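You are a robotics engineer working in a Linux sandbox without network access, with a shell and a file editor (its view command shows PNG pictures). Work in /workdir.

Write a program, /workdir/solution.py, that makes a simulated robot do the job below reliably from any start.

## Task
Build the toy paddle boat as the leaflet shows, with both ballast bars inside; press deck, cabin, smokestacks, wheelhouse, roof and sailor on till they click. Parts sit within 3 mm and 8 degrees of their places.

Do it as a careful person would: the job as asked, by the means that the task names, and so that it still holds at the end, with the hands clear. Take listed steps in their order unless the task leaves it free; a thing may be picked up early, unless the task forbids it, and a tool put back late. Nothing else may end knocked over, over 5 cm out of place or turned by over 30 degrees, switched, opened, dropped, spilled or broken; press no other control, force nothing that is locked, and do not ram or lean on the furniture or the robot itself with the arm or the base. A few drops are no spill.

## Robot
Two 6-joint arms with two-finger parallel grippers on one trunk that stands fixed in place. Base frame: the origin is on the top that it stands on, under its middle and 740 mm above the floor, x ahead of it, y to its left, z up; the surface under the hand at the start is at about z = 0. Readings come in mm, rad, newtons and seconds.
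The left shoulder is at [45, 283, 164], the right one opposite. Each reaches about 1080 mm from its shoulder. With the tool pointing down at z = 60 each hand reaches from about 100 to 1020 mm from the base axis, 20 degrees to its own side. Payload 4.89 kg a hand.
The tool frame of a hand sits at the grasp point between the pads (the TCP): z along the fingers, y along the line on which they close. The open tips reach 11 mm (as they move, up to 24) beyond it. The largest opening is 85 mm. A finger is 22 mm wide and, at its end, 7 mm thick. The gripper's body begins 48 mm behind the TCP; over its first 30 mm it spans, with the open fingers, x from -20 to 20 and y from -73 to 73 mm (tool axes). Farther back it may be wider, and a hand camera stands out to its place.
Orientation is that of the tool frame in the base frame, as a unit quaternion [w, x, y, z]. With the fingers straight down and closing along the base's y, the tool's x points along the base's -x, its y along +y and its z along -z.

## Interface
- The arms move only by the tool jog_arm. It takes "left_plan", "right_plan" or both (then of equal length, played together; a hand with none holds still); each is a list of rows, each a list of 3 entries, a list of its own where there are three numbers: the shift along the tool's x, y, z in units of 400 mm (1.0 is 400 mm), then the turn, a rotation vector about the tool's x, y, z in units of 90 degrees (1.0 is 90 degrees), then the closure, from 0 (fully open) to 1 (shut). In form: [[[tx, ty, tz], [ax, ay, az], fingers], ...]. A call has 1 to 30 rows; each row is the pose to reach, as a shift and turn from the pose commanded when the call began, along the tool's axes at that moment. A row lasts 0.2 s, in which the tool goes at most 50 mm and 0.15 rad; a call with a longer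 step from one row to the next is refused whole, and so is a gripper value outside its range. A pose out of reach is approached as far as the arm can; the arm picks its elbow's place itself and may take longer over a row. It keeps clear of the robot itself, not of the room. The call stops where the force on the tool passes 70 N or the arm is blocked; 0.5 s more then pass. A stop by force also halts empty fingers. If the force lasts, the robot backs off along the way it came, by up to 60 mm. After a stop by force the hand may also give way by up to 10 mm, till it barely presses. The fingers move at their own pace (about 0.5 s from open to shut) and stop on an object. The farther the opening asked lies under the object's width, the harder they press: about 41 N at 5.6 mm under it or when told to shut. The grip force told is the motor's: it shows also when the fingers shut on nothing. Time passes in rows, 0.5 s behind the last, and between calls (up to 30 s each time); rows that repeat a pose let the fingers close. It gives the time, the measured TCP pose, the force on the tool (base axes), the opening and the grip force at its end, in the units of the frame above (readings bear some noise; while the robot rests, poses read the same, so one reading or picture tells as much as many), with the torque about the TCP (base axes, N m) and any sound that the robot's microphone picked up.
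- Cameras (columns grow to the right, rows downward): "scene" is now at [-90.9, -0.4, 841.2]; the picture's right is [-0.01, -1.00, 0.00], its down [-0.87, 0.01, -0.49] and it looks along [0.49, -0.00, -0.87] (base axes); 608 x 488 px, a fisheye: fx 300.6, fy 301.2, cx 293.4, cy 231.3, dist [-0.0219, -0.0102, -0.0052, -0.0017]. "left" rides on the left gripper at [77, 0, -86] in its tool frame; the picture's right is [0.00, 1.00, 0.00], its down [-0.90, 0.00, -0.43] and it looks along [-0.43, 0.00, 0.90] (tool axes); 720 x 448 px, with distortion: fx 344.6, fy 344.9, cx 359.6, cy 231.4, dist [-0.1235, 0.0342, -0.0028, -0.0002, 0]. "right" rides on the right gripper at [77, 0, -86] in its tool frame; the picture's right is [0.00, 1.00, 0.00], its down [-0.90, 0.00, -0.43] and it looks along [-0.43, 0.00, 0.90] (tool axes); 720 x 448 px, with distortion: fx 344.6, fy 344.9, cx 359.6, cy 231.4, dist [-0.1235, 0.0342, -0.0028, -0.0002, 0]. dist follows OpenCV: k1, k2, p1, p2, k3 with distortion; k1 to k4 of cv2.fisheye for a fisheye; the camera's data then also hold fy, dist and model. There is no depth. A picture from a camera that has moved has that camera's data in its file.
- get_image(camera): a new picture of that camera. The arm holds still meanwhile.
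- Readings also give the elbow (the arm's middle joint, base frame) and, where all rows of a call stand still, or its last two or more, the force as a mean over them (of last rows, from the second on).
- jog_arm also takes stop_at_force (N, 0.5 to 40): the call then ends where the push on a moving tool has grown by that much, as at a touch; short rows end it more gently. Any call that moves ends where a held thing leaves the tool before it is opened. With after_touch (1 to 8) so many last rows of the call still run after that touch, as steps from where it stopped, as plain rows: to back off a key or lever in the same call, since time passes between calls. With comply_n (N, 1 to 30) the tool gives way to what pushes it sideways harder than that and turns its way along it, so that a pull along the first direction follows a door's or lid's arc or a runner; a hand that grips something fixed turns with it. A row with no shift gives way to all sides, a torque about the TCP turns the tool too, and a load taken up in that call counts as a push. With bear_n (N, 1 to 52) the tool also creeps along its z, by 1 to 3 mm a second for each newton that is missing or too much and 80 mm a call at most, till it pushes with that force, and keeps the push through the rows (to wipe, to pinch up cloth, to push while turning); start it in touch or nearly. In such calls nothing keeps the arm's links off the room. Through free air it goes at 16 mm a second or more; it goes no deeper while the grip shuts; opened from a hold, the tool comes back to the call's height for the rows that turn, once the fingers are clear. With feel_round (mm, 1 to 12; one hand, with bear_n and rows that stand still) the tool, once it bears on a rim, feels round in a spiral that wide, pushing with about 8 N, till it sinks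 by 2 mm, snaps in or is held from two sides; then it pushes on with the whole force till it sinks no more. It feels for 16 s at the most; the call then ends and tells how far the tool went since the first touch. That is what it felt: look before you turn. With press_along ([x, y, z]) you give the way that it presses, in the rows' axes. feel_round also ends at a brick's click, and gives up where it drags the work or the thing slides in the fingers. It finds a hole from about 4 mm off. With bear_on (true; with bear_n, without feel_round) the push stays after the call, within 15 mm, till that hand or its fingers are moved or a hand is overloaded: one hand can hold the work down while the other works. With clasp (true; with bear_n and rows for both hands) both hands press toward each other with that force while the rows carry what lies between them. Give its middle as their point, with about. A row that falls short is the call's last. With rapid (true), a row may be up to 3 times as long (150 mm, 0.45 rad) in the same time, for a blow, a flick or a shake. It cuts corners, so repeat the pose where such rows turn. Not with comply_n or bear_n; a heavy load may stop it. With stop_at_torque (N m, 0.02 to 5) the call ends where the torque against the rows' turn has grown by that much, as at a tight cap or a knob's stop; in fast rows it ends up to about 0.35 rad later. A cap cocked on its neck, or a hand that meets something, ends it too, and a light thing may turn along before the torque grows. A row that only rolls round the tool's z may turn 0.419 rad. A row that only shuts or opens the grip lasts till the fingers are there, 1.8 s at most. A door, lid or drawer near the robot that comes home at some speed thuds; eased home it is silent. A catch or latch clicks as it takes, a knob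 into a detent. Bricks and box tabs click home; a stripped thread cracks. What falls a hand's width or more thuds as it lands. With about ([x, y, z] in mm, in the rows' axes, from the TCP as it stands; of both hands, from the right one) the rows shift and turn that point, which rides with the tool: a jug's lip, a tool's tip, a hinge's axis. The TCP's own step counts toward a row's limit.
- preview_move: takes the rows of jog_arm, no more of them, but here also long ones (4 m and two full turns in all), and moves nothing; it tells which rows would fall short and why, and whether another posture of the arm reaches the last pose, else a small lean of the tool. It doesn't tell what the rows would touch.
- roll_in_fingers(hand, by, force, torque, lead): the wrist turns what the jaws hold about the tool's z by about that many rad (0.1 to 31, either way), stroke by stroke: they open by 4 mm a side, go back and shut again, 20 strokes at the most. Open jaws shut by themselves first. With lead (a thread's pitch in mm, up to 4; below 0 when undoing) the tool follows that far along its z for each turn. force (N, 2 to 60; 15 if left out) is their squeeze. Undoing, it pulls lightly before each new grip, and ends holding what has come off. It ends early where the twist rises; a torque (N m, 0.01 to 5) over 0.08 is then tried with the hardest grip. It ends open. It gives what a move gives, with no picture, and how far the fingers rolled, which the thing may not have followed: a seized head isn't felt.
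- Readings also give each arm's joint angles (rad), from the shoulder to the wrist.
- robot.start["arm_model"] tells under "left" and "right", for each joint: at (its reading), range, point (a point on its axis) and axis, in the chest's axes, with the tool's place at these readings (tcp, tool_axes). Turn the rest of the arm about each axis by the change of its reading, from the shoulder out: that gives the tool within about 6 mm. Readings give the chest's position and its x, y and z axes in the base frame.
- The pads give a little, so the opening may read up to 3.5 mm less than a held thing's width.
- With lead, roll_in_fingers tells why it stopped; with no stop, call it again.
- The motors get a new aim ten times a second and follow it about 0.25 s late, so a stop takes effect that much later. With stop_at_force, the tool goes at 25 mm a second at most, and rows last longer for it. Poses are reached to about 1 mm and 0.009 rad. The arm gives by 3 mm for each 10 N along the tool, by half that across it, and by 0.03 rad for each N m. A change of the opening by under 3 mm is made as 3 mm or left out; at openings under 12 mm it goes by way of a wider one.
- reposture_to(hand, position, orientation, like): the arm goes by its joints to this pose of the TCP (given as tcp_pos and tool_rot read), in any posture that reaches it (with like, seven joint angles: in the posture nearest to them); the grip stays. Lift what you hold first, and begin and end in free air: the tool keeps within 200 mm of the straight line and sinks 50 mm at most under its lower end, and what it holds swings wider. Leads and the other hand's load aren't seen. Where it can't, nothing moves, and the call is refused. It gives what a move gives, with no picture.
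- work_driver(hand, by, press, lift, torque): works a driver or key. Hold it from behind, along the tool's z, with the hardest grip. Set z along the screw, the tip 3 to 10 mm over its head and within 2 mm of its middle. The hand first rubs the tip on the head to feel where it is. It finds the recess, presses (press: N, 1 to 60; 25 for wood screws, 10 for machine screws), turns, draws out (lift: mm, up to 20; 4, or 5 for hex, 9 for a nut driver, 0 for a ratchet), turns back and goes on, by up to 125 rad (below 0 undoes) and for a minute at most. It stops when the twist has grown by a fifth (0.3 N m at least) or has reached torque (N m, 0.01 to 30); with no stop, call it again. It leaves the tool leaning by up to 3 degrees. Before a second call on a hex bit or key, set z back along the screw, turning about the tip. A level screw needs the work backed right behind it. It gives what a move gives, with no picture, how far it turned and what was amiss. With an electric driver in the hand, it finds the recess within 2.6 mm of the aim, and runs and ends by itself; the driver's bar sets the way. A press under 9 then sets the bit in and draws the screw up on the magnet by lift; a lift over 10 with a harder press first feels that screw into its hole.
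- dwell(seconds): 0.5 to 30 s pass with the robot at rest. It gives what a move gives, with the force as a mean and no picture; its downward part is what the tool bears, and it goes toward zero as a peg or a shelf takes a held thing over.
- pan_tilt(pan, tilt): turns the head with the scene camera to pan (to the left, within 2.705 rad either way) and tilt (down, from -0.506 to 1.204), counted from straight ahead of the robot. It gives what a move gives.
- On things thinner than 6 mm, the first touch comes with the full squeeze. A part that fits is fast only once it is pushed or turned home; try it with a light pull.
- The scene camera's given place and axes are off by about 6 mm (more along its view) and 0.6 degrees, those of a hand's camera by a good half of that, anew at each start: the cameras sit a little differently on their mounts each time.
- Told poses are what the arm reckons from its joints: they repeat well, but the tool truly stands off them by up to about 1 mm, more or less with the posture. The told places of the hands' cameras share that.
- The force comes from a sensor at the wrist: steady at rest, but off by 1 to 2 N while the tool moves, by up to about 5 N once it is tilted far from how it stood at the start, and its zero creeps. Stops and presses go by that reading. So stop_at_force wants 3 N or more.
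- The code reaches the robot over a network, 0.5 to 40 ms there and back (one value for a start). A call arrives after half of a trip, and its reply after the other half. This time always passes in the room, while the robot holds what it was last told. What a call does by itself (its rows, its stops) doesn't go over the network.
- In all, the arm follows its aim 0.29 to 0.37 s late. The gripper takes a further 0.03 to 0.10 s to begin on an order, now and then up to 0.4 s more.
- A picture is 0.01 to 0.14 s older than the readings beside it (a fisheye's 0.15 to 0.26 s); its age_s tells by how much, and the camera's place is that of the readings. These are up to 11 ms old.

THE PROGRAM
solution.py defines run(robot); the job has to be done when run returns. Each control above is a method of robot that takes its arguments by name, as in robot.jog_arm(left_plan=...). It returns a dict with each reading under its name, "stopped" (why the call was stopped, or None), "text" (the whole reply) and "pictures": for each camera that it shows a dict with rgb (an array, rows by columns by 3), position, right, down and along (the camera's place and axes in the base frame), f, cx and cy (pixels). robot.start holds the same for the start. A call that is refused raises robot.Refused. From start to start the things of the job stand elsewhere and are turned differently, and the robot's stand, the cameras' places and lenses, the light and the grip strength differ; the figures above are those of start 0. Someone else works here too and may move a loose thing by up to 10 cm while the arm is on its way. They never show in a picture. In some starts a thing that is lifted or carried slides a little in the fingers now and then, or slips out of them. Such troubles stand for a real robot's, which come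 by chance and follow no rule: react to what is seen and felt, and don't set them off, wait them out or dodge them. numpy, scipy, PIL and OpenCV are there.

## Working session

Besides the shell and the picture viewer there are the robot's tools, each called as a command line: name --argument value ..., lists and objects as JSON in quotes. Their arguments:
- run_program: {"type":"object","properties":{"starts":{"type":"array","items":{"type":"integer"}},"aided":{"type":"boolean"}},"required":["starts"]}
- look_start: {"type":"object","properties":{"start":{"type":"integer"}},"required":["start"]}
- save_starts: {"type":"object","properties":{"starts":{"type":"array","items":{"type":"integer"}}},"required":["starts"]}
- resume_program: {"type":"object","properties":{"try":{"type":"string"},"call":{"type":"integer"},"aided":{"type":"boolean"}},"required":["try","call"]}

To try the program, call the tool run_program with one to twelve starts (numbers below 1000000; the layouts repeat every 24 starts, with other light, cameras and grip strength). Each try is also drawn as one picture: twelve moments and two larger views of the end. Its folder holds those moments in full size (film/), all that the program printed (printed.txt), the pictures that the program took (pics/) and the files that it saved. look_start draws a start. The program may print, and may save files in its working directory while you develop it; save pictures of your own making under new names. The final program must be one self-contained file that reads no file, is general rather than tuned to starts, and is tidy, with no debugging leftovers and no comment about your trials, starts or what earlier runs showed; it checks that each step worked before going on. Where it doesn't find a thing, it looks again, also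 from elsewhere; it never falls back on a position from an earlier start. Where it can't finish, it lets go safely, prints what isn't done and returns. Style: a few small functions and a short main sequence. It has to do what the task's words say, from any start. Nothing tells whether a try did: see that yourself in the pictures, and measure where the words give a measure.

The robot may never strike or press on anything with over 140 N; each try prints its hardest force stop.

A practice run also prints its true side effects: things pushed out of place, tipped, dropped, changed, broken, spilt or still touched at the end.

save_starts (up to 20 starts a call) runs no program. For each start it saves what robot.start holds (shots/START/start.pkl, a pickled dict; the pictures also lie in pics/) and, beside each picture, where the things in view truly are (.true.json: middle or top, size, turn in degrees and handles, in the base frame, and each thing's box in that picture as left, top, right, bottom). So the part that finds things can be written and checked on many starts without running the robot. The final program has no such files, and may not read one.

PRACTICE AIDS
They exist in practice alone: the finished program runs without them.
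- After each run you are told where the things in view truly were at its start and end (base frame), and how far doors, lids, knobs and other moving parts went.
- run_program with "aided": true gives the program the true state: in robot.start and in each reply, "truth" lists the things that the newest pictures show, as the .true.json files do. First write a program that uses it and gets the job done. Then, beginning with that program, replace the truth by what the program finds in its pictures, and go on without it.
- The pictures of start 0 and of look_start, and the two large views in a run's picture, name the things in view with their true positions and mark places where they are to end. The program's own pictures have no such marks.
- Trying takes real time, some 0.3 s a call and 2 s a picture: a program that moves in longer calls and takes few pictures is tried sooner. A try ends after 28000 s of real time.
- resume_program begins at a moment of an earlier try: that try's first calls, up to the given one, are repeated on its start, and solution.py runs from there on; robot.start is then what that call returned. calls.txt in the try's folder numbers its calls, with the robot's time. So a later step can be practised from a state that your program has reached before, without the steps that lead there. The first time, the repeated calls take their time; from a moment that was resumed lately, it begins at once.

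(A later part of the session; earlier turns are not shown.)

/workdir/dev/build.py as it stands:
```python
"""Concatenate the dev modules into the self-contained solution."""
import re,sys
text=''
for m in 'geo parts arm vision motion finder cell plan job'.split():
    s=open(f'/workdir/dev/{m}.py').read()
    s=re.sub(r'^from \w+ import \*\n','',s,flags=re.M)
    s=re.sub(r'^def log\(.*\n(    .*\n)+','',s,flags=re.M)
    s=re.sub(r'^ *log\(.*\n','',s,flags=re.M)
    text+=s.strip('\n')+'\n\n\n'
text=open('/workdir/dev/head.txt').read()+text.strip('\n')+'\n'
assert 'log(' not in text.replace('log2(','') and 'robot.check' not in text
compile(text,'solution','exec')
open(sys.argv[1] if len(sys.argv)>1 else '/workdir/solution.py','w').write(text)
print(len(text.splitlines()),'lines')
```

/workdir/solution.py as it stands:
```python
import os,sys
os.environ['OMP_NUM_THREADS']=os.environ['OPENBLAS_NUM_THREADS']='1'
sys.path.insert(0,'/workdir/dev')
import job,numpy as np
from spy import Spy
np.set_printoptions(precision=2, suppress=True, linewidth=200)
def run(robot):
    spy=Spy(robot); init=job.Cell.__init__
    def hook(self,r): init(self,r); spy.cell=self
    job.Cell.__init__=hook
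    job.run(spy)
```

run_program --starts '[4,8,16,18,3,10,12,22]' --aided true

```text
start 4: the program ran to its end; ended at 1281 s after 570 calls; force stops 0; side effects: none; picture: runs/039_start4/film.png
truly, at the start (base frame, mm): steel ballast bar middle [345.0, -61.0, 16.0], turned 178.0 degrees; steel ballast bar middle [259.0, -150.0, 16.0], turned -26.0 degrees; paddle wheel middle [198.0, -241.0, 28.0], turned 45.0 degrees; toy life ring middle [303.0, -113.0, 14.0], turned -119.0 degrees; boat mast middle [438.0, -35.0, 42.0], turned 45.0 degrees; boat deck middle [132.0, -102.0, 22.0], turned 45.0 degrees; boat cabin middle [624.0, 168.0, 27.0], turned -100.0 degrees; boat smokestack middle [450.0, 5.0, 17.0], turned 100.0 degrees; boat smokestack middle [717.0, 97.0, 8.0], turned 1.0 degrees; boat wheelhouse middle [598.0, 24.0, 21.0], turned -120.0 degrees; wheelhouse roof middle [534.0, 292.0, 12.0], turned 164.0 degrees; toy sailor middle [499.0, -40.0, 17.0], turned 144.0 degrees; paddle boat work board middle [346.0, -7.0, 13.0], turned 45.0 degrees; paddle boat hull middle [333.0, 36.0, 25.0], turned 45.0 degrees; paddle boat leaflet middle [201.0, 275.0, 133.0], turned 54.0 degrees
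truly, at the end (base frame, mm): paddle wheel middle [267.0, -32.0, 33.0], turned 46.0 degrees; boat mast middle [393.0, 98.0, 78.0], turned 70.0 degrees; boat deck middle [352.0, 56.0, 49.0], turned 46.0 degrees; boat cabin middle [333.0, 36.0, 63.0], turned 46.0 degrees; boat smokestack middle [310.0, 29.0, 93.0], turned -45.0 degrees; boat smokestack middle [326.0, 13.0, 93.0], turned -26.0 degrees; boat wheelhouse middle [346.0, 50.0, 89.0], turned -44.0 degrees; wheelhouse roof middle [346.0, 50.0, 103.0], turned 136.0 degrees; toy sailor middle [298.0, 0.0, 64.0], turned -160.0 degrees
Setback: the ballast bar slipped out of the fingers.
Setback: the smokestack slipped out of the fingers.

start 8: the program ran to its end; ended at 1096 s after 481 calls; force stops 0; side effects: none; picture: runs/039_start8/film.png
truly, at the start (base frame, mm): steel ballast bar middle [266.0, -109.0, 16.0], turned -37.0 degrees; steel ballast bar middle [322.0, -103.0, 16.0], turned 178.0 degrees; paddle wheel middle [198.0, -241.0, 28.0], turned 45.0 degrees; toy life ring middle [211.0, -134.0, 14.0], turned -74.0 degrees; boat mast middle [438.0, -35.0, 42.0], turned 45.0 degrees; boat deck middle [48.0, -150.0, 22.0], turned -132.0 degrees; boat cabin middle [478.0, 281.0, 27.0], turned 128.0 degrees; boat smokestack middle [507.0, 6.0, 17.0], turned 127.0 degrees; boat smokestack middle [614.0, 17.0, 8.0], turned 82.0 degrees; boat wheelhouse middle [484.0, 138.0, 25.0], turned 45.0 degrees; wheelhouse roof middle [571.0, 139.0, 14.0], turned -19.0 degrees; toy sailor middle [477.0, 62.0, 17.0], turned 161.0 degrees; paddle boat work board middle [346.0, -7.0, 13.0], turned 45.0 degrees; paddle boat leaflet middle [199.0, 246.0, 133.0], turned 47.0 degrees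; paddle boat hull middle [333.0, 36.0, 25.0], turned 45.0 degrees
truly, at the end (base frame, mm): steel ballast bar middle [315.0, 19.0, 20.0], turned -135.0 degrees; steel ballast bar middle [358.0, 61.0, 20.0], turned -134.0 degrees; paddle wheel middle [264.0, -32.0, 33.0], turned 45.0 degrees; toy life ring middle [372.0, 75.0, 50.0], turned -44.0 degrees; boat mast middle [393.0, 96.0, 78.0], turned 70.0 degrees; boat deck middle [351.0, 55.0, 49.0], turned 45.0 degrees; boat cabin middle [332.0, 36.0, 63.0], turned 45.0 degrees; boat smokestack middle [308.0, 28.0, 93.0], turned 102.0 degrees; boat smokestack middle [325.0, 12.0, 93.0], turned 38.0 degrees; boat wheelhouse middle [346.0, 49.0, 89.0], turned 45.0 degrees; wheelhouse roof middle [346.0, 49.0, 103.0], turned -45.0 degrees; toy sailor middle [296.0, 0.0, 64.0], turned -138.0 degrees

start 16: the program ran to its end; ended at 1145 s after 512 calls; force stops 0; side effects: none; picture: runs/039_start16/film.png
truly, at the start (base frame, mm): steel ballast bar middle [235.0, -118.0, 16.0], turned -50.0 degrees; steel ballast bar middle [272.0, -156.0, 16.0], turned -176.0 degrees; paddle wheel middle [198.0, -241.0, 28.0], turned 45.0 degrees; toy life ring middle [364.0, -117.0, 14.0], turned -35.0 degrees; boat mast middle [438.0, -35.0, 42.0], turned 45.0 degrees; boat deck middle [132.0, -102.0, 22.0], turned 45.0 degrees; boat cabin middle [576.0, 180.0, 27.0], turned 63.0 degrees; boat smokestack middle [462.0, -8.0, 17.0], turned -121.0 degrees; boat smokestack middle [659.0, 116.0, 17.0], turned -173.0 degrees; boat wheelhouse middle [518.0, 95.0, 25.0], turned 75.0 degrees; wheelhouse roof middle [597.0, 54.0, 14.0], turned 19.0 degrees; toy sailor middle [473.0, -152.0,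 9.0], turned -66.0 degrees; paddle boat leaflet middle [228.0, 249.0, 133.0], turned 45.0 degrees; paddle boat hull middle [333.0, 36.0, 25.0], turned 45.0 degrees; paddle boat work board middle [346.0, -7.0, 13.0], turned 45.0 degrees
truly, at the end (base frame, mm): steel ballast bar middle [356.0, 60.0, 20.0], turned -134.0 degrees; paddle wheel middle [263.0, -33.0, 33.0], turned 45.0 degrees; boat mast middle [392.0, 95.0, 78.0], turned 49.0 degrees; boat deck middle [350.0, 54.0, 49.0], turned 45.0 degrees; boat cabin middle [331.0, 35.0, 63.0], turned 45.0 degrees; boat smokestack middle [307.0, 27.0, 93.0], turned 94.0 degrees; boat smokestack middle [323.0, 11.0, 93.0], turned -55.0 degrees; boat wheelhouse middle [344.0, 48.0, 89.0], turned 45.0 degrees; wheelhouse roof middle [344.0, 48.0, 103.0], turned 45.0 degrees; toy sailor middle [295.0, -1.0, 64.0], turned -138.0 degrees
Setback: the cabin has been moved.

start 18: the program ran to its end; ended at 1271 s after 578 calls; force stops 0; side effects: none; picture: runs/039_start18/film.png
truly, at the start (base frame, mm): steel ballast bar middle [645.0, -257.0, 16.0], turned 104.0 degrees; steel ballast bar middle [660.0, -145.0, 16.0], turned -20.0 degrees; paddle wheel middle [660.0, -380.0, 28.0], turned 90.0 degrees; toy life ring middle [598.0, -246.0, 14.0], turned 53.0 degrees; boat mast middle [685.0, -65.0, 42.0], turned 90.0 degrees; boat deck middle [515.0, -329.0, 22.0], turned 90.0 degrees; boat cabin middle [736.0, 228.0, 25.0], turned -178.0 degrees; boat smokestack middle [630.0, 37.0, 17.0], turned -9.0 degrees; boat smokestack middle [536.0, 185.0, 17.0], turned -109.0 degrees; boat wheelhouse middle [752.0, 17.0, 21.0], turned -116.0 degrees; wheelhouse roof middle [686.0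, 101.0, 14.0], turned 103.0 degrees; toy sailor middle [785.0, -166.0, 9.0], turned 179.0 degrees; paddle boat leaflet middle [305.0, -125.0, 133.0], turned 94.0 degrees; paddle boat hull middle [560.0, -89.0, 25.0], turned 90.0 degrees; paddle boat work board middle [600.0, -110.0, 13.0], turned 90.0 degrees
truly, at the end (base frame, mm): paddle wheel middle [561.0, -190.0, 33.0], turned 89.0 degrees; toy life ring middle [560.0, -38.0, 50.0], turned 57.0 degrees; boat mast middle [561.0, -8.0, 78.0], turned 100.0 degrees; boat deck middle [561.0, -67.0, 49.0], turned 90.0 degrees; boat cabin middle [561.0, -94.0, 63.0], turned 90.0 degrees; boat smokestack middle [549.0, -116.0, 93.0], turned 120.0 degrees; boat smokestack middle [572.0, -116.0, 93.0], turned 18.0 degrees; boat wheelhouse middle [561.0, -75.0, 89.0], turned 179.0 degrees; wheelhouse roof middle [561.0, -75.0, 103.0], turned 90.0 degrees; toy sailor middle [561.0, -145.0, 64.0], turned -51.0 degrees
Setback: the fingers did not get the ballast bar.
Setback: the left arm has no clear way.

start 3: the program ran to its end; ended at 1198 s after 541 calls; force stops 0; side effects: none; picture: runs/039_start3/film.png
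truly, at the start (base frame, mm): steel ballast bar middle [640.0, -262.0, 16.0], turned 168.0 degrees; steel ballast bar middle [627.0, -297.0, 16.0], turned 7.0 degrees; paddle wheel middle [660.0, -380.0, 28.0], turned 90.0 degrees; toy life ring middle [646.0, -149.0, 14.0], turned 36.0 degrees; boat mast middle [685.0, -65.0, 42.0], turned 90.0 degrees; boat deck middle [515.0, -329.0, 22.0], turned 90.0 degrees; boat cabin middle [575.0, 214.0, 27.0], turned -177.0 degrees; boat smokestack middle [709.0, -119.0, 17.0], turned 164.0 degrees; boat smokestack middle [688.0, 180.0, 17.0], turned -78.0 degrees; boat wheelhouse middle [664.0, 51.0, 25.0], turned -84.0 degrees; wheelhouse roof middle [747.0, 208.0, 12.0], turned 162.0 degrees; toy sailor middle [757.0, -51.0, 12.0], turned -61.0 degrees; paddle boat work board middle [600.0, -110.0, 13.0], turned 90.0 degrees; paddle boat hull middle [560.0, -89.0, 25.0], turned 90.0 degrees; paddle boat leaflet middle [325.0, -112.0, 133.0], turned 87.0 degrees
truly, at the end (base frame, mm): paddle wheel middle [560.0, -189.0, 33.0], turned 90.0 degrees; toy life ring middle [561.0, -37.0, 50.0], turned 77.0 degrees; boat mast middle [560.0, -7.0, 78.0], turned 63.0 degrees; boat deck middle [561.0, -66.0, 49.0], turned 90.0 degrees; boat cabin middle [561.0, -93.0, 63.0], turned 90.0 degrees; boat smokestack middle [549.0, -115.0, 93.0], turned 109.0 degrees; boat smokestack middle [572.0, -115.0, 93.0], turned -57.0 degrees; boat wheelhouse middle [561.0, -74.0, 89.0], turned -90.0 degrees; wheelhouse roof middle [561.0, -74.0, 103.0], turned 90.0 degrees; toy sailor middle [561.0, -144.0, 64.0], turned -71.0 degrees

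start 10: the program ran to its end; ended at 1094 s after 496 calls; force stops 0; side effects: none; picture: runs/039_start10/film.png
truly, at the start (base frame, mm): steel ballast bar middle [641.0, -79.0, 16.0], turned -113.0 degrees; steel ballast bar middle [619.0, -289.0, 16.0], turned 62.0 degrees; paddle wheel middle [660.0, -380.0, 28.0], turned 90.0 degrees; toy life ring middle [649.0, -228.0, 14.0], turned -59.0 degrees; boat mast middle [685.0, -65.0, 42.0], turned 90.0 degrees; boat deck middle [515.0, -329.0, 22.0], turned 90.0 degrees; boat cabin middle [519.0, 192.0, 27.0], turned -118.0 degrees; boat smokestack middle [701.0, -183.0, 17.0], turned -169.0 degrees; boat smokestack middle [738.0, 218.0, 17.0], turned 123.0 degrees; boat wheelhouse middle [699.0, 89.0, 25.0], turned -81.0 degrees; wheelhouse roof middle [737.0, 160.0, 14.0], turned -34.0 degrees; toy sailor middle [751.0, -97.0, 13.0], turned 136.0 degrees; paddle boat hull middle [560.0, -89.0, 25.0], turned 90.0 degrees; paddle boat work board middle [600.0, -110.0, 13.0], turned 90.0 degrees; paddle boat leaflet middle [303.0, -128.0, 133.0], turned 95.0 degrees
truly, at the end (base frame, mm): paddle wheel middle [561.0, -190.0, 33.0], turned 91.0 degrees; toy life ring middle [561.0, -38.0, 50.0], turned -57.0 degrees; boat mast middle [560.0, -8.0, 78.0], turned 107.0 degrees; boat deck middle [561.0, -67.0, 49.0], turned 90.0 degrees; boat cabin middle [561.0, -94.0, 63.0], turned 90.0 degrees; boat smokestack middle [572.0, -116.0, 93.0], turned 102.0 degrees; boat smokestack middle [549.0, -116.0, 93.0], turned -125.0 degrees; boat wheelhouse middle [561.0, -75.0, 89.0], turned 0.0 degrees; wheelhouse roof middle [561.0, -75.0, 103.0], turned 1.0 degrees; toy sailor middle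 [561.0, -145.0, 64.0], turned 68.0 degrees

start 12: the program ran to its end; ended at 1226 s after 538 calls; force stops 0; side effects: none; picture: runs/039_start12/film.png
truly, at the start (base frame, mm): steel ballast bar middle [223.0, -175.0, 16.0], turned -173.0 degrees; steel ballast bar middle [163.0, -120.0, 16.0], turned 93.0 degrees; paddle wheel middle [127.0, -241.0, 28.0], turned 45.0 degrees; toy life ring middle [324.0, -61.0, 14.0], turned 63.0 degrees; boat mast middle [368.0, -35.0, 42.0], turned 45.0 degrees; boat deck middle [61.0, -102.0, 22.0], turned 45.0 degrees; boat cabin middle [500.0, 161.0, 27.0], turned -90.0 degrees; boat smokestack middle [337.0, 24.0, 17.0], turned 129.0 degrees; boat smokestack middle [333.0, 288.0, 8.0], turned 11.0 degrees; boat wheelhouse middle [444.0, 113.0, 25.0], turned 138.0 degrees; wheelhouse roof middle [584.0, 234.0, 5.0], turned 118.0 degrees; toy sailor middle [462.0, -41.0, 8.0], turned -61.0 degrees; paddle boat leaflet middle [151.0, 244.0, 133.0], turned 52.0 degrees; paddle boat hull middle [263.0, 36.0, 25.0], turned 45.0 degrees; paddle boat work board middle [276.0, -7.0, 13.0], turned 45.0 degrees
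truly, at the end (base frame, mm): steel ballast bar middle [244.0, 18.0, 20.0], turned -134.0 degrees; steel ballast bar middle [286.0, 62.0, 20.0], turned 45.0 degrees; paddle wheel middle [193.0, -33.0, 33.0], turned 46.0 degrees; toy life ring middle [300.0, 75.0, 50.0], turned 77.0 degrees; boat mast middle [321.0, 96.0, 78.0], turned 63.0 degrees; boat deck middle [280.0, 55.0, 49.0], turned 45.0 degrees; boat cabin middle [261.0, 35.0, 63.0], turned 46.0 degrees; boat smokestack middle [254.0, 12.0, 93.0], turned -110.0 degrees; boat smokestack middle [237.0, 28.0, 93.0], turned 61.0 degrees; boat wheelhouse middle [274.0, 49.0, 89.0], turned 136.0 degrees; wheelhouse roof middle [274.0, 49.0, 103.0], turned 45.0 degrees; toy sailor middle [225.0, -1.0, 64.0], turned -160.0 degrees

start 22: the program ran to its end; ended at 1380 s after 596 calls; force stops 0; side effects: none; picture: runs/039_start22/film.png
truly, at the start (base frame, mm): steel ballast bar middle [381.0, -18.0, 16.0], turned 162.0 degrees; steel ballast bar middle [400.0, -78.0, 16.0], turned -151.0 degrees; paddle wheel middle [523.0, -156.0, 28.0], turned 135.0 degrees; toy life ring middle [340.0, 46.0, 14.0], turned 87.0 degrees; boat mast middle [318.0, 85.0, 42.0], turned 135.0 degrees; boat deck middle [385.0, -222.0, 22.0], turned 135.0 degrees; boat cabin middle [21.0, 158.0, 27.0], turned -34.0 degrees; boat smokestack middle [278.0, 228.0, 12.0], turned 92.0 degrees; boat smokestack middle [85.0, 103.0, 17.0], turned 38.0 degrees; boat wheelhouse middle [358.0, 136.0, 22.0], turned 86.0 degrees; wheelhouse roof middle [139.0, 215.0, 14.0], turned -124.0 degrees; toy sailor middle [264.0, 65.0, 18.0], turned 100.0 degrees; paddle boat hull middle [246.0, -20.0, 25.0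], turned 135.0 degrees; paddle boat work board middle [290.0, -7.0, 13.0], turned 135.0 degrees; paddle boat leaflet middle [160.0, -244.0, 133.0], turned 134.0 degrees
truly, at the end (base frame, mm): paddle wheel middle [320.0, -95.0, 33.0], turned 135.0 degrees; toy life ring middle [213.0, 13.0, 50.0], turned -41.0 degrees; boat mast middle [192.0, 35.0, 78.0], turned 126.0 degrees; boat deck middle [233.0, -7.0, 49.0], turned 135.0 degrees; boat cabin middle [252.0, -26.0, 63.0], turned 135.0 degrees; boat smokestack middle [259.0, -50.0, 93.0], turned -52.0 degrees; boat smokestack middle [276.0, -33.0, 93.0], turned 72.0 degrees; boat wheelhouse middle [239.0, -13.0, 89.0], turned 45.0 degrees; wheelhouse roof middle [239.0, -13.0, 103.0], turned -135.0 degrees; toy sailor middle [288.0, -62.0, 64.0], turned -56.0 degrees
Setback: the fingers met something on their way to the smokestack.
```

```bash
cd /workdir; for s in 4 8 16 18 3 10 12 22; do echo -n "$s: "; grep -E "^(draw in|plan)" runs/039_start$s/log.txt | awk '/^plan/{n=$2; if($2=="life"||$2=="ballast"||$2=="paddle")n=$3} /^draw/{if($3>15) printf "%s %s/%s(%s)  ",n,$4,$3,$5}'; echo; done; dev/sum 39; dev/lg 39:22 | grep -B8 -A12 "met something"; dev/lg 39:18 | grep -B8 -A6 "no clear way"
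```

```text
4: smokestack 110.0/114(7)  wheelhouse 80.0/81(7)  sailor 55.0/57(7)  
8: smokestack 95.0/96(7)  smokestack 25.0/29(7)  
16: smokestack 55.0/59(7)  roof 55.0/59(7)  ring 15.0/16(7)  sailor 115.0/119(7)  
18: cabin 60.0/62(7)  wheelhouse 75.0/78(7)  sailor 110.0/110(7)  
3: smokestack 24.0/33(7)  roof 70.0/71(7)  sailor 80.0/81(7)  
10: smokestack 25.0/27(7)  smokestack 60.0/64(7)  wheelhouse 20.0/25(7)  roof 60.0/63(7)  sailor 60.0/76(7)  
12: sailor 80.0/82(7)  
22: smokestack 80.0/85(7)  wheelhouse 60.0/76(7)  
10: 0.1 -0.3 -0.1 1.5 1.8 1.4 1.8 1.3 1.3 -0.3 -1.1 0.3 

12: 3.7 FELT:True -0.8 -0.6 1.4 1.5 -0.1 0.6 1.3 1.3 1.3 0.3 0.1 -0.0 -0.2 

16: -0.2 0.1 0.1 1.2 <cabin has been moved> 1.3 1.4 -0. 1.5 1.1 5.3 FELT:True 0.1 0.2 -0.5 

18: <fingers did not get the ballast bar> 0.4 0.5 -0.4 1.4 1.5 <left arm has no clear way> -0.3 findboat55 1.8 1.6 1.2 1.3 0.3 0.0 0.0 1.1 

22: 0.0 0. 0.8 2.3 2.2 -0.1 5.3 FELT:False <fingers met something on their way to the smokestack> 0.3 2.1 1.3 1.2 0.0 -0.1 0.5 0.2 

3: -0.4 -0.0 0.0 1.4 1.7 0.6 1.0 1.3 1.6 1.0 -0.0 0.7 -0.1 0.1 

4: <ballast bar slipped out of the fingers> -0.1 0.3 -0.2 1.2 1.9 0.2 0.7 <smokestack slipped out of the fingers> 1.1 5.9 FELT:True 3.4 0.4 0.3 0.2 

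8: 0.1 0.2 -0.5 1.7 1.3 1.2 1.8 1.4 1.5 0.3 0.1 -0.1 

#295 pressed smokestack True
#305 P62 P63 seated 0 0.81
#305 examine smokestack 0.81 ERR [-0.4 -0.5 0.2] seat None
#305 plan smokestack 40.5 40.5 11
 #308 [1035s,235M] jog_arm l1 t=712 [260.7 221.8 83.4] F=[ 0. 0.6 -0.2] w=26.4 g=0.0 left hand out of reach, approached as far as the arm can: row 1 (row 1: the arm would meet the robot's body; short 
 #309 [1036s,235M] jog_arm l1 t=713 [260.8 221.7 83.5] F=[-0.1 0.5 -0.3] w=26.4 g=0.1 left hand out of reach, approached as far as the arm can: row 1 (row 1: the arm would meet the robot's body; short
#310 P64 hover smokestack [0.81 0.9 0.9 ] [0.16 0.04 0.04] ERR [-0.2 -0.5 0.2]
 #312 [1040s,235M] jog_arm l19 {'stop_at_force': 4} t=716 [260.8 221.7 83.5] F=[-0.1 0.5 -0.1] w=26.4 g=0.1 left hand out of reach, approached as far as the arm can: row 2 (row 2: the arm would meet t
#312 SETBACK the fingers met something on their way to the smokestack
#318 P65 P66 seated 0 0.8
#318 examine smokestack 0.8 ERR [-0.1 -0.5 0.4] seat None
#318 plan smokestack inf 84.0 11
#321 P67 hover smokestack [0.83 0.96 0.9 ] [-0.2 -0.33 0.01] ERR [-0.3 -0.8 0.4]
#324 closed [ 0.1 -0.25 -0.49] 16.0
#325 draw in 85 80.0 7
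#330 P68 grip smokestack [ 0.7 0.33 0.17 0.09 -0.06] [ 0.17 -0.14 0.1 ] ERR [ 0.1 -0.7 0.4]
#335 P69 grip smokestack [ 0.74 0.35 0.15 0.05 -0.06] [ 0.01 -0.04 -0.02] ERR [-0.7 0.1 -0.2]
#338 down [ 0.62 -0.48 0.38]
#346 P70 P71 seated 0 0.82
#346 examine smokestack 0.82 ERR [-0.6 0.2 -0.1] seat None
#346 plan smokestack 46.7 46.7 11
 #247 [760s,235M] jog_arm l4 {'bear_n': 18} t=555 [560.8 -96.5 96.7] F=[-4.3 2.7 16.8] w=0.0 g=27.9 heard: snap
#247 pressed cabin True
#254 P55 P56 seated 0 0.82
#254 examine smokestack 0.82 ERR [-0.4 0.3 -0.1] seat None
#254 plan smokestack 25.7 25.7 11
#258 P57 hover smokestack [0.72 0.99 0.88] [ 0.23 -0.01 -0.01] ERR [-0.2 0.3 -0.1]
#261 closed [ 0.43 0.31 -0.49] 15.6
#262 draw in -45 0 7
#262 SETBACK the left arm has no clear way
#266 P58 grip smokestack [0.46 0.52 0.46 0.3 0.02] [-0.3 -0.12 2.51] ERR [-0.2 -0.8 -0.1]
#270 P59 grip smokestack [ 0.67 0.46 0.22 -0.04 0.01] [ 0.01 -0.05 0.02] ERR [-0.7 -1.3 -0.8]
#273 down [ 0.01 0.4 -0.31]
#280 P60 P61 seated 0 0.87
#280 examine smokestack 0.87 ERR [-0. -0.3 -0.1] seat None
#287 P62 P63 find boat 0.5525991979900585
```

```bash
cd /workdir; dev/lg 39:4 | grep -B7 -A10 "smokestack slipped" | cut -c1-190; python dev/build.py; cp solution.py v/solution_040.py
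```

```text
#319 seated 0 0.84
#319 examine smokestack 0.84 ERR [ 0.6 -0. -0.1] seat None
#319 plan smokestack inf 46.2 11
#322 P71 hover smokestack [0.86 0.95 0.88] [-0.01 -0.1 -0.01] ERR [ 0.6 -0.1 -0.1]
#325 closed [-0.61 -0.39 0.18] 40.2
#326 draw in -10 0 7
 #328 [1087s,236M] jog_arm r10 t=745 [491. 104.4 100.9] F=[-0.2 -1.1 0. ] w=29.2 g=0.1 stopped in row 10 (right hand): the held thing left the tool
#328 SETBACK the smokestack slipped out of the fingers
#335 P72 P73 search smokestack 0.72 ERR [ 1. -0.4 -1.8]
#348 P74 P75 P76 P77 twins [243.78 156.65 159.17 243.65] [0.73 0.56 0.57 0.73]
#348 seated 0 0.73
#348 examine smokestack 0.73 ERR [ 0.8 -0.2 -0.1] seat None
#348 plan smokestack 29.3 29.3 11
#352 P78 hover smokestack [0.73 0.97 0.9 ] [-0.08 0. 0.17] ERR [ 0.7 -0.2 0.1]
#355 closed [-0.16 -0.19 0.29] 16.0
#356 draw in -26 0 7
#359 P79 grip smokestack [0.67 0.29 0.13 0.06 0. ] [0.11 0.05 0.06] ERR [0.6 0.1 0.3]
#359  boat [-0.3 0.59 -0.28 0.02 0.02 -0.17] [0.64 1. 0.03] ERR [-0.1 -0.1 -0.2] yaw 0.5
1771 lines
```

run_program --starts '[143,144,145,146,147,148,149,150,151,152,153,160]'

```text
start 143: the program ran to its end; ended at 1233 s after 555 calls; force stops 0; side effects: none; picture: runs/040_start143/film.png
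truly, at the start (base frame, mm): steel ballast bar middle [613.0, -301.0, 16.0], turned 14.0 degrees; steel ballast bar middle [637.0, -219.0, 16.0], turned -132.0 degrees; paddle wheel middle [660.0, -380.0, 28.0], turned 90.0 degrees; toy life ring middle [642.0, -75.0, 14.0], turned -137.0 degrees; boat mast middle [685.0, -65.0, 42.0], turned 90.0 degrees; boat deck middle [515.0, -329.0, 22.0], turned 90.0 degrees; boat cabin middle [475.0, 225.0, 25.0], turned -11.0 degrees; boat smokestack middle [727.0, 93.0, 17.0], turned 169.0 degrees; boat smokestack middle [613.0, 247.0, 8.0], turned -167.0 degrees; boat wheelhouse middle [669.0, 63.0, 25.0], turned -112.0 degrees; wheelhouse roof middle [734.0, 173.0, 14.0], turned -89.0 degrees; toy sailor middle [707.0, 15.0, 18.0], turned -66.0 degrees; paddle boat work board middle [600.0, -110.0, 13.0], turned 90.0 degrees; paddle boat hull middle [560.0, -89.0, 25.0], turned 90.0 degrees
truly, at the end (base frame, mm): paddle wheel middle [560.0, -189.0, 33.0], turned 90.0 degrees; toy life ring middle [561.0, -37.0, 50.0], turned -72.0 degrees; boat mast middle [561.0, -7.0, 78.0], turned 109.0 degrees; boat deck middle [561.0, -66.0, 49.0], turned 90.0 degrees; boat cabin middle [561.0, -93.0, 63.0], turned 90.0 degrees; boat smokestack middle [549.0, -115.0, 93.0], turned -71.0 degrees; boat smokestack middle [572.0, -115.0, 93.0], turned -31.0 degrees; boat wheelhouse middle [561.0, -74.0, 89.0], turned -180.0 degrees; wheelhouse roof middle [561.0, -74.0, 103.0], turned -90.0 degrees; toy sailor middle [561.0, -144.0, 64.0], turned -64.0 degrees
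Setback: the fingers did not get the smokestack.

start 144: the program ran to its end; ended at 1208 s after 532 calls; force stops 0; side effects: none; picture: runs/040_start144/film.png
truly, at the start (base frame, mm): steel ballast bar middle [642.0, -125.0, 16.0], turned -140.0 degrees; steel ballast bar middle [648.0, -190.0, 16.0], turned 100.0 degrees; paddle wheel middle [660.0, -380.0, 28.0], turned 90.0 degrees; toy life ring middle [584.0, -280.0, 14.0], turned -169.0 degrees; boat mast middle [685.0, -65.0, 42.0], turned 90.0 degrees; boat deck middle [515.0, -329.0, 22.0], turned 90.0 degrees; boat cabin middle [753.0, 166.0, 25.0], turned -147.0 degrees; boat smokestack middle [732.0, -139.0, 17.0], turned 54.0 degrees; boat smokestack middle [493.0, 179.0, 17.0], turned 46.0 degrees; boat wheelhouse middle [569.0, 69.0, 25.0], turned -178.0 degrees; wheelhouse roof middle [642.0, 189.0, 14.0], turned -168.0 degrees; toy sailor middle [640.0, -56.0, 17.0], turned -103.0 degrees; paddle boat hull middle [560.0, -89.0, 25.0], turned 90.0 degrees; paddle boat leaflet middle [297.0, -71.0, 133.0], turned 82.0 degrees; paddle boat work board middle [600.0, -110.0, 13.0], turned 90.0 degrees
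truly, at the end (base frame, mm): paddle wheel middle [561.0, -190.0, 33.0], turned 90.0 degrees; toy life ring middle [560.0, -38.0, 50.0], turned 135.0 degrees; boat mast middle [560.0, -9.0, 78.0], turned 98.0 degrees; boat deck middle [560.0, -68.0, 49.0], turned 90.0 degrees; boat cabin middle [561.0, -95.0, 63.0], turned 90.0 degrees; boat smokestack middle [549.0, -117.0, 93.0], turned -123.0 degrees; boat smokestack middle [572.0, -117.0, 93.0], turned 63.0 degrees; boat wheelhouse middle [560.0, -76.0, 89.0], turned -89.0 degrees; wheelhouse roof middle [560.0, -76.0, 103.0], turned 180.0 degrees; toy sailor middle [561.0, -146.0, 64.0], turned -73.0 degrees

start 145: the program ran to its end; ended at 1090 s after 497 calls; force stops 0; side effects: none; picture: runs/040_start145/film.png
truly, at the start (base frame, mm): steel ballast bar middle [657.0, -278.0, 16.0], turned 17.0 degrees; steel ballast bar middle [644.0, -234.0, 16.0], turned 26.0 degrees; paddle wheel middle [660.0, -380.0, 28.0], turned 90.0 degrees; toy life ring middle [657.0, -151.0, 14.0], turned 104.0 degrees; boat mast middle [685.0, -65.0, 42.0], turned 90.0 degrees; boat deck middle [564.0, -411.0, 22.0], turned -91.0 degrees; boat cabin middle [514.0, 216.0, 27.0], turned -12.0 degrees; boat smokestack middle [745.0, 54.0, 15.0], turned 5.0 degrees; boat smokestack middle [579.0, 192.0, 17.0], turned -123.0 degrees; boat wheelhouse middle [643.0, 93.0, 25.0], turned 69.0 degrees; wheelhouse roof middle [724.0, 203.0, 14.0], turned -7.0 degrees; toy sailor middle [729.0, 90.0, 18.0], turned -163.0 degrees; paddle boat work board middle [600.0, -110.0, 13.0], turned 90.0 degrees; paddle boat leaflet middle [293.0, -22.0, 133.0], turned 81.0 degrees; paddle boat hull middle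 [560.0, -89.0, 25.0], turned 90.0 degrees
truly, at the end (base frame, mm): paddle wheel middle [561.0, -188.0, 33.0], turned 90.0 degrees; toy life ring middle [561.0, -36.0, 50.0], turned 90.0 degrees; boat deck middle [561.0, -65.0, 49.0], turned 90.0 degrees; boat cabin middle [561.0, -92.0, 63.0], turned 91.0 degrees; boat smokestack middle [572.0, -114.0, 93.0], turned -51.0 degrees; boat smokestack middle [549.0, -114.0, 93.0], turned -109.0 degrees; boat wheelhouse middle [561.0, -73.0, 89.0], turned 0.0 degrees; wheelhouse roof middle [561.0, -73.0, 103.0], turned 0.0 degrees; toy sailor middle [561.0, -143.0, 64.0], turned -85.0 degrees

start 146: the program ran to its end; ended at 5 s after 4 calls; force stops 0; side effects: none; picture: runs/040_start146/film.png
truly, at the start (base frame, mm): steel ballast bar middle [235.0, -88.0, 16.0], turned 23.0 degrees; steel ballast bar middle [281.0, -121.0, 16.0], turned -27.0 degrees; paddle wheel middle [198.0, -170.0, 28.0], turned 45.0 degrees; toy life ring middle [378.0, -30.0, 14.0], turned -74.0 degrees; boat mast middle [438.0, 35.0, 42.0], turned 45.0 degrees; boat deck middle [132.0, -31.0, 22.0], turned 45.0 degrees; boat cabin middle [595.0, 339.0, 23.0], turned -16.0 degrees; boat smokestack middle [479.0, 211.0, 17.0], turned 113.0 degrees; boat smokestack middle [532.0, 273.0, 17.0], turned -2.0 degrees; boat wheelhouse middle [512.0, 175.0, 25.0], turned -154.0 degrees; wheelhouse roof middle [465.0, 354.0, 14.0], turned -134.0 degrees; toy sailor middle [519.0, 56.0, 17.0], turned 150.0 degrees; paddle boat leaflet middle [154.0, 242.0, 133.0], turned 48.0 degrees
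truly, at the end (base frame, mm): steel ballast bar middle [235.0, -88.0, 16.0], turned 23.0 degrees; steel ballast bar middle [281.0, -121.0, 16.0], turned -27.0 degrees; paddle wheel middle [198.0, -170.0, 28.0], turned 45.0 degrees; toy life ring middle [378.0, -30.0, 14.0], turned -74.0 degrees; boat mast middle [438.0, 35.0, 42.0], turned 45.0 degrees; boat deck middle [132.0, -31.0, 22.0], turned 45.0 degrees; boat cabin middle [595.0, 339.0, 23.0], turned -16.0 degrees; boat smokestack middle [479.0, 211.0, 17.0], turned 113.0 degrees; boat smokestack middle [532.0, 273.0, 17.0], turned -2.0 degrees; boat wheelhouse middle [512.0, 175.0, 25.0], turned -154.0 degrees; wheelhouse roof middle [465.0, 354.0, 14.0], turned -134.0 degrees; toy sailor middle [519.0, 56.0, 17.0], turned 150.0 degrees; paddle boat leaflet middle [154.0, 242.0, 133.0], turned 48.0 degrees
Setback: the left arm fell short: out of reach.
Setback: the left arm fell short: out of reach.
Setback: the left arm fell short: out of reach.
Setback: the left arm fell short: out of reach.
Not done: the ballast bar is not in its place.
Not done: the ballast bar is not in its place.
Not done: the paddle wheel is not in its place.
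Not done: the deck is not in its place.
Not done: the cabin is not in its place.
Not done: the smokestack is not in its place.
Not done: the smokestack is not in its place.
Not done: the wheelhouse is not in its place.
Not done: the roof is not in its place.
Not done: the life ring is not in its place.
Not done: the sailor is not in its place.
Not done: the mast is not in its place.

start 147: the program ran to its end; ended at 1568 s after 647 calls; force stops 0; side effects: none; picture: runs/040_start147/film.png
truly, at the start (base frame, mm): steel ballast bar middle [640.0, -262.0, 16.0], turned 168.0 degrees; steel ballast bar middle [627.0, -297.0, 16.0], turned 7.0 degrees; paddle wheel middle [660.0, -380.0, 28.0], turned 90.0 degrees; toy life ring middle [646.0, -149.0, 14.0], turned 36.0 degrees; boat mast middle [685.0, -65.0, 42.0], turned 90.0 degrees; boat deck middle [515.0, -329.0, 22.0], turned 90.0 degrees; boat cabin middle [575.0, 214.0, 27.0], turned -177.0 degrees; boat smokestack middle [709.0, -119.0, 17.0], turned 164.0 degrees; boat smokestack middle [688.0, 180.0, 17.0], turned -78.0 degrees; boat wheelhouse middle [664.0, 51.0, 25.0], turned -84.0 degrees; wheelhouse roof middle [747.0, 208.0, 12.0], turned 162.0 degrees; toy sailor middle [757.0, -51.0, 12.0], turned -61.0 degrees; paddle boat leaflet middle [324.0, -112.0, 133.0], turned 87.0 degrees; paddle boat hull middle [560.0, -89.0, 25.0], turned 90.0 degrees; paddle boat work board middle [600.0, -110.0, 13.0], turned 90.0 degrees
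truly, at the end (base frame, mm): paddle wheel middle [561.0, -189.0, 33.0], turned 90.0 degrees; toy life ring middle [561.0, -36.0, 50.0], turned 73.0 degrees; boat mast middle [560.0, -6.0, 78.0], turned 87.0 degrees; boat deck middle [561.0, -66.0, 49.0], turned 90.0 degrees; boat cabin middle [561.0, -93.0, 63.0], turned 90.0 degrees; boat smokestack middle [549.0, -115.0, 93.0], turned -116.0 degrees; boat smokestack middle [572.0, -115.0, 93.0], turned -55.0 degrees; boat wheelhouse middle [561.0, -74.0, 89.0], turned -90.0 degrees; wheelhouse roof middle [561.0, -74.0, 103.0], turned 90.0 degrees; toy sailor middle [561.0, -144.0, 64.0], turned -56.0 degrees
Setback: the deck slipped out of the fingers.
Setback: the life ring slipped out of the fingers.
Setback: the top of the life ring is not where it was seen.

start 148: the program ran to its end; ended at 1213 s after 537 calls; force stops 0; side effects: none; picture: runs/040_start148/film.png
truly, at the start (base frame, mm): steel ballast bar middle [345.0, -61.0, 16.0], turned 178.0 degrees; steel ballast bar middle [259.0, -150.0, 16.0], turned -26.0 degrees; paddle wheel middle [198.0, -241.0, 28.0], turned 45.0 degrees; toy life ring middle [303.0, -113.0, 14.0], turned -119.0 degrees; boat mast middle [438.0, -35.0, 42.0], turned 45.0 degrees; boat deck middle [132.0, -102.0, 22.0], turned 45.0 degrees; boat cabin middle [624.0, 168.0, 27.0], turned -100.0 degrees; boat smokestack middle [450.0, 5.0, 17.0], turned 100.0 degrees; boat smokestack middle [717.0, 97.0, 8.0], turned 1.0 degrees; boat wheelhouse middle [598.0, 24.0, 21.0], turned -120.0 degrees; wheelhouse roof middle [534.0, 292.0, 12.0], turned 164.0 degrees; toy sailor middle [499.0, -40.0, 17.0], turned 144.0 degrees; paddle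 boat hull middle [333.0, 36.0, 25.0], turned 45.0 degrees; paddle boat work board middle [346.0, -7.0, 13.0], turned 45.0 degrees; paddle boat leaflet middle [201.0, 275.0, 133.0], turned 54.0 degrees
truly, at the end (base frame, mm): steel ballast bar middle [357.0, 61.0, 20.0], turned -135.0 degrees; steel ballast bar middle [314.0, 19.0, 20.0], turned 45.0 degrees; paddle wheel middle [263.0, -33.0, 33.0], turned 45.0 degrees; boat mast middle [392.0, 96.0, 78.0], turned 52.0 degrees; boat deck middle [350.0, 54.0, 49.0], turned 45.0 degrees; boat cabin middle [331.0, 35.0, 63.0], turned 45.0 degrees; boat smokestack middle [307.0, 27.0, 93.0], turned 117.0 degrees; boat smokestack middle [324.0, 11.0, 93.0], turned -5.0 degrees; boat wheelhouse middle [344.0, 48.0, 89.0], turned -45.0 degrees; wheelhouse roof middle [344.0, 48.0, 103.0], turned 135.0 degrees; toy sailor middle [295.0, -1.0, 64.0], turned -162.0 degrees

start 149: the program ran to its end; ended at 1198 s after 524 calls; force stops 0; side effects: none; picture: runs/040_start149/film.png
truly, at the start (base frame, mm): steel ballast bar middle [260.0, -117.0, 16.0], turned 83.0 degrees; steel ballast bar middle [228.0, -81.0, 16.0], turned 47.0 degrees; paddle wheel middle [198.0, -170.0, 28.0], turned 45.0 degrees; toy life ring middle [324.0, -78.0, 14.0], turned -136.0 degrees; boat mast middle [438.0, 35.0, 42.0], turned 45.0 degrees; boat deck middle [94.0, -79.0, 22.0], turned 55.0 degrees; boat cabin middle [604.0, 262.0, 27.0], turned -109.0 degrees; boat smokestack middle [506.0, 112.0, 17.0], turned -121.0 degrees; boat smokestack middle [523.0, 288.0, 17.0], turned 117.0 degrees; boat wheelhouse middle [575.0, 81.0, 22.0], turned -105.0 degrees; wheelhouse roof middle [579.0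, 338.0, 5.0], turned -125.0 degrees; toy sailor middle [456.0, 105.0, 18.0], turned -114.0 degrees; paddle boat hull middle [333.0, 107.0, 25.0], turned 45.0 degrees; paddle boat leaflet middle [168.0, 260.0, 133.0], turned 49.0 degrees; paddle boat work board middle [346.0, 64.0, 13.0], turned 45.0 degrees
truly, at the end (base frame, mm): steel ballast bar middle [316.0, 88.0, 20.0], turned 45.0 degrees; steel ballast bar middle [358.0, 131.0, 20.0], turned 45.0 degrees; paddle wheel middle [264.0, 38.0, 33.0], turned 45.0 degrees; toy life ring middle [371.0, 145.0, 50.0], turned -106.0 degrees; boat mast middle [393.0, 166.0, 78.0], turned 46.0 degrees; boat deck middle [351.0, 124.0, 49.0], turned 45.0 degrees; boat cabin middle [332.0, 105.0, 63.0], turned 45.0 degrees; boat smokestack middle [309.0, 98.0, 93.0], turned 101.0 degrees; boat smokestack middle [325.0, 82.0, 93.0], turned -12.0 degrees; boat wheelhouse middle [346.0, 119.0, 89.0], turned -135.0 degrees; wheelhouse roof middle [346.0, 119.0, 103.0], turned -135.0 degrees; toy sailor middle [296.0, 69.0, 64.0], turned -125.0 degrees

start 150: the program ran to its end; ended at 1198 s after 552 calls; force stops 0; side effects: none; picture: runs/040_start150/film.png
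truly, at the start (base frame, mm): steel ballast bar middle [651.0, -105.0, 16.0], turned 168.0 degrees; steel ballast bar middle [640.0, -142.0, 16.0], turned 20.0 degrees; paddle wheel middle [660.0, -380.0, 28.0], turned 90.0 degrees; toy life ring middle [635.0, -277.0, 14.0], turned 42.0 degrees; boat mast middle [685.0, -65.0, 42.0], turned 90.0 degrees; boat deck middle [523.0, -374.0, 22.0], turned 87.0 degrees; boat cabin middle [505.0, 208.0, 27.0], turned -12.0 degrees; boat smokestack middle [639.0, -36.0, 17.0], turned 118.0 degrees; boat smokestack middle [632.0, 157.0, 17.0], turned -70.0 degrees; boat wheelhouse middle [733.0, -99.0, 25.0], turned 106.0 degrees; wheelhouse roof middle [766.0, 128.0, 5.0], turned 109.0 degrees; toy sailor middle [709.0, 32.0, 18.0], turned 4.0 degrees; paddle boat hull middle [560.0, -89.0, 25.0], turned 90.0 degrees; paddle boat work board middle [600.0, -110.0, 13.0], turned 90.0 degrees; paddle boat leaflet middle [273.0, -97.0, 133.0], turned 104.0 degrees
truly, at the end (base frame, mm): paddle wheel middle [561.0, -189.0, 33.0], turned 90.0 degrees; toy life ring middle [561.0, -38.0, 50.0], turned -1.0 degrees; boat mast middle [561.0, -7.0, 78.0], turned 106.0 degrees; boat deck middle [561.0, -67.0, 49.0], turned 90.0 degrees; boat cabin middle [561.0, -94.0, 63.0], turned 90.0 degrees; boat smokestack middle [572.0, -116.0, 93.0], turned 143.0 degrees; boat smokestack middle [549.0, -116.0, 93.0], turned -125.0 degrees; boat wheelhouse middle [561.0, -75.0, 89.0], turned 90.0 degrees; wheelhouse roof middle [561.0, -75.0, 103.0], turned 0.0 degrees; toy sailor middle [561.0, -145.0, 64.0], turned -74.0 degrees
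Setback: the wheelhouse slipped out of the fingers.

start 151: the program ran to its end; ended at 1151 s after 516 calls; force stops 0; side effects: none; picture: runs/040_start151/film.png
truly, at the start (base frame, mm): steel ballast bar middle [339.0, -63.0, 16.0], turned 61.0 degrees; steel ballast bar middle [406.0, -64.0, 16.0], turned -38.0 degrees; paddle wheel middle [198.0, -241.0, 28.0], turned 45.0 degrees; toy life ring middle [283.0, -132.0, 14.0], turned 178.0 degrees; boat mast middle [438.0, -35.0, 42.0], turned 45.0 degrees; boat deck middle [132.0, -102.0, 22.0], turned 45.0 degrees; boat cabin middle [607.0, 80.0, 27.0], turned -21.0 degrees; boat smokestack middle [521.0, 40.0, 17.0], turned 37.0 degrees; boat smokestack middle [577.0, 158.0, 17.0], turned 120.0 degrees; boat wheelhouse middle [564.0, -1.0, 22.0], turned -74.0 degrees; wheelhouse roof middle [643.0, 277.0, 5.0], turned 58.0 degrees; toy sailor middle [480.0, -52.0, 18.0], turned 91.0 degrees; paddle boat work board middle [346.0, -7.0, 13.0], turned 45.0 degrees; paddle boat leaflet middle [213.0, 253.0, 133.0], turned 50.0 degrees; paddle boat hull middle [333.0, 36.0, 25.0], turned 45.0 degrees
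truly, at the end (base frame, mm): paddle wheel middle [264.0, -33.0, 33.0], turned 45.0 degrees; boat mast middle [391.0, 95.0, 78.0], turned 51.0 degrees; boat deck middle [350.0, 54.0, 49.0], turned 45.0 degrees; boat cabin middle [331.0, 35.0, 63.0], turned 45.0 degrees; boat smokestack middle [307.0, 27.0, 93.0], turned 101.0 degrees; boat smokestack middle [324.0, 11.0, 93.0], turned -41.0 degrees; boat wheelhouse middle [344.0, 48.0, 89.0], turned 45.0 degrees; wheelhouse roof middle [344.0, 48.0, 103.0], turned 45.0 degrees; toy sailor middle [295.0, -2.0, 64.0], turned -162.0 degrees

start 152: the program ran to its end; ended at 1159 s after 522 calls; force stops 0; side effects: none; picture: runs/040_start152/film.png
truly, at the start (base frame, mm): steel ballast bar middle [266.0, -109.0, 16.0], turned -37.0 degrees; steel ballast bar middle [322.0, -103.0, 16.0], turned 178.0 degrees; paddle wheel middle [198.0, -241.0, 28.0], turned 45.0 degrees; toy life ring middle [211.0, -134.0, 14.0], turned -74.0 degrees; boat mast middle [438.0, -35.0, 42.0], turned 45.0 degrees; boat deck middle [48.0, -150.0, 22.0], turned -132.0 degrees; boat cabin middle [478.0, 281.0, 27.0], turned 128.0 degrees; boat smokestack middle [507.0, 6.0, 17.0], turned 127.0 degrees; boat smokestack middle [614.0, 17.0, 8.0], turned 82.0 degrees; boat wheelhouse middle [484.0, 138.0, 25.0], turned 45.0 degrees; wheelhouse roof middle [571.0, 139.0, 14.0], turned -19.0 degrees; toy sailor middle [477.0, 62.0, 17.0], turned 161.0 degrees; paddle boat work board middle [346.0, -7.0, 13.0], turned 45.0 degrees; paddle boat leaflet middle [199.0, 246.0, 133.0], turned 47.0 degrees; paddle boat hull middle [333.0, 36.0, 25.0], turned 45.0 degrees
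truly, at the end (base frame, mm): steel ballast bar middle [316.0, 18.0, 20.0], turned 45.0 degrees; paddle wheel middle [265.0, -33.0, 33.0], turned 45.0 degrees; toy life ring middle [372.0, 75.0, 50.0], turned -10.0 degrees; boat mast middle [394.0, 96.0, 78.0], turned 50.0 degrees; boat deck middle [352.0, 54.0, 49.0], turned 45.0 degrees; boat cabin middle [333.0, 35.0, 63.0], turned 45.0 degrees; boat smokestack middle [309.0, 28.0, 93.0], turned 101.0 degrees; boat smokestack middle [325.0, 12.0, 93.0], turned 38.0 degrees; boat wheelhouse middle [346.0, 49.0, 89.0], turned 45.0 degrees; wheelhouse roof middle [346.0, 49.0, 103.0], turned -135.0 degrees; toy sailor middle [297.0, -1.0, 64.0], turned -139.0 degrees
Setback: the roof slipped out of the fingers.

start 153: the program ran to its end; ended at 1317 s after 570 calls; force stops 0; side effects: none; picture: runs/040_start153/film.png
truly, at the start (base frame, mm): steel ballast bar middle [222.0, -78.0, 16.0], turned -105.0 degrees; steel ballast bar middle [350.0, 37.0, 16.0], turned -137.0 degrees; paddle wheel middle [198.0, -170.0, 28.0], turned 45.0 degrees; toy life ring middle [345.0, -64.0, 14.0], turned -97.0 degrees; boat mast middle [438.0, 35.0, 42.0], turned 45.0 degrees; boat deck middle [132.0, -31.0, 22.0], turned 45.0 degrees; boat cabin middle [582.0, 289.0, 27.0], turned -25.0 degrees; boat smokestack middle [410.0, 69.0, 17.0], turned -124.0 degrees; boat smokestack middle [619.0, 175.0, 17.0], turned 75.0 degrees; boat wheelhouse middle [479.0, 106.0, 25.0], turned -36.0 degrees; wheelhouse roof middle [682.0, 215.0, 12.0], turned -12.0 degrees; toy sailor middle [510.0, 35.0, 17.0], turned 171.0 degrees; paddle boat hull middle [333.0, 107.0, 25.0], turned 45.0 degrees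; paddle boat leaflet middle [157.0, 240.0, 133.0], turned 44.0 degrees; paddle boat work board middle [346.0, 64.0, 13.0], turned 45.0 degrees
truly, at the end (base frame, mm): steel ballast bar middle [316.0, 89.0, 20.0], turned -135.0 degrees; steel ballast bar middle [357.0, 132.0, 20.0], turned -135.0 degrees; paddle wheel middle [264.0, 38.0, 33.0], turned 45.0 degrees; toy life ring middle [372.0, 146.0, 50.0], turned -130.0 degrees; boat mast middle [393.0, 167.0, 78.0], turned 53.0 degrees; boat deck middle [351.0, 125.0, 49.0], turned 45.0 degrees; boat cabin middle [332.0, 106.0, 63.0], turned 45.0 degrees; boat smokestack middle [325.0, 83.0, 93.0], turned -41.0 degrees; boat smokestack middle [309.0, 99.0, 93.0], turned -101.0 degrees; boat wheelhouse middle [346.0, 120.0, 89.0], turned -45.0 degrees; wheelhouse roof middle [346.0, 120.0, 103.0], turned -44.0 degrees; toy sailor middle [296.0, 70.0, 64.0], turned -145.0 degrees
Setback: the deck is not to be found.

start 160: the program ran to its end; ended at 1157 s after 509 calls; force stops 0; side effects: none; picture: runs/040_start160/film.png
truly, at the start (base frame, mm): steel ballast bar middle [235.0, -118.0, 16.0], turned -50.0 degrees; steel ballast bar middle [272.0, -156.0, 16.0], turned -176.0 degrees; paddle wheel middle [198.0, -241.0, 28.0], turned 45.0 degrees; toy life ring middle [364.0, -117.0, 14.0], turned -35.0 degrees; boat mast middle [438.0, -35.0, 42.0], turned 45.0 degrees; boat deck middle [132.0, -102.0, 22.0], turned 45.0 degrees; boat cabin middle [576.0, 180.0, 27.0], turned 63.0 degrees; boat smokestack middle [462.0, -8.0, 17.0], turned -121.0 degrees; boat smokestack middle [659.0, 116.0, 17.0], turned -173.0 degrees; boat wheelhouse middle [518.0, 95.0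, 25.0], turned 75.0 degrees; wheelhouse roof middle [597.0, 54.0, 14.0], turned 19.0 degrees; toy sailor middle [473.0, -152.0, 9.0], turned -66.0 degrees; paddle boat leaflet middle [228.0, 249.0, 133.0], turned 45.0 degrees; paddle boat hull middle [333.0, 36.0, 25.0], turned 45.0 degrees; paddle boat work board middle [346.0, -7.0, 13.0], turned 45.0 degrees
truly, at the end (base frame, mm): steel ballast bar middle [355.0, 60.0, 20.0], turned 46.0 degrees; paddle wheel middle [264.0, -35.0, 33.0], turned 46.0 degrees; boat mast middle [390.0, 95.0, 78.0], turned 52.0 degrees; boat deck middle [349.0, 53.0, 49.0], turned 46.0 degrees; boat cabin middle [330.0, 34.0, 63.0], turned 46.0 degrees; boat smokestack middle [323.0, 10.0, 93.0], turned 148.0 degrees; boat smokestack middle [307.0, 26.0, 93.0], turned 79.0 degrees; boat wheelhouse middle [344.0, 47.0, 89.0], turned 46.0 degrees; wheelhouse roof middle [344.0, 47.0, 103.0], turned -44.0 degrees; toy sailor middle [295.0, -3.0, 64.0], turned -139.0 degrees
```

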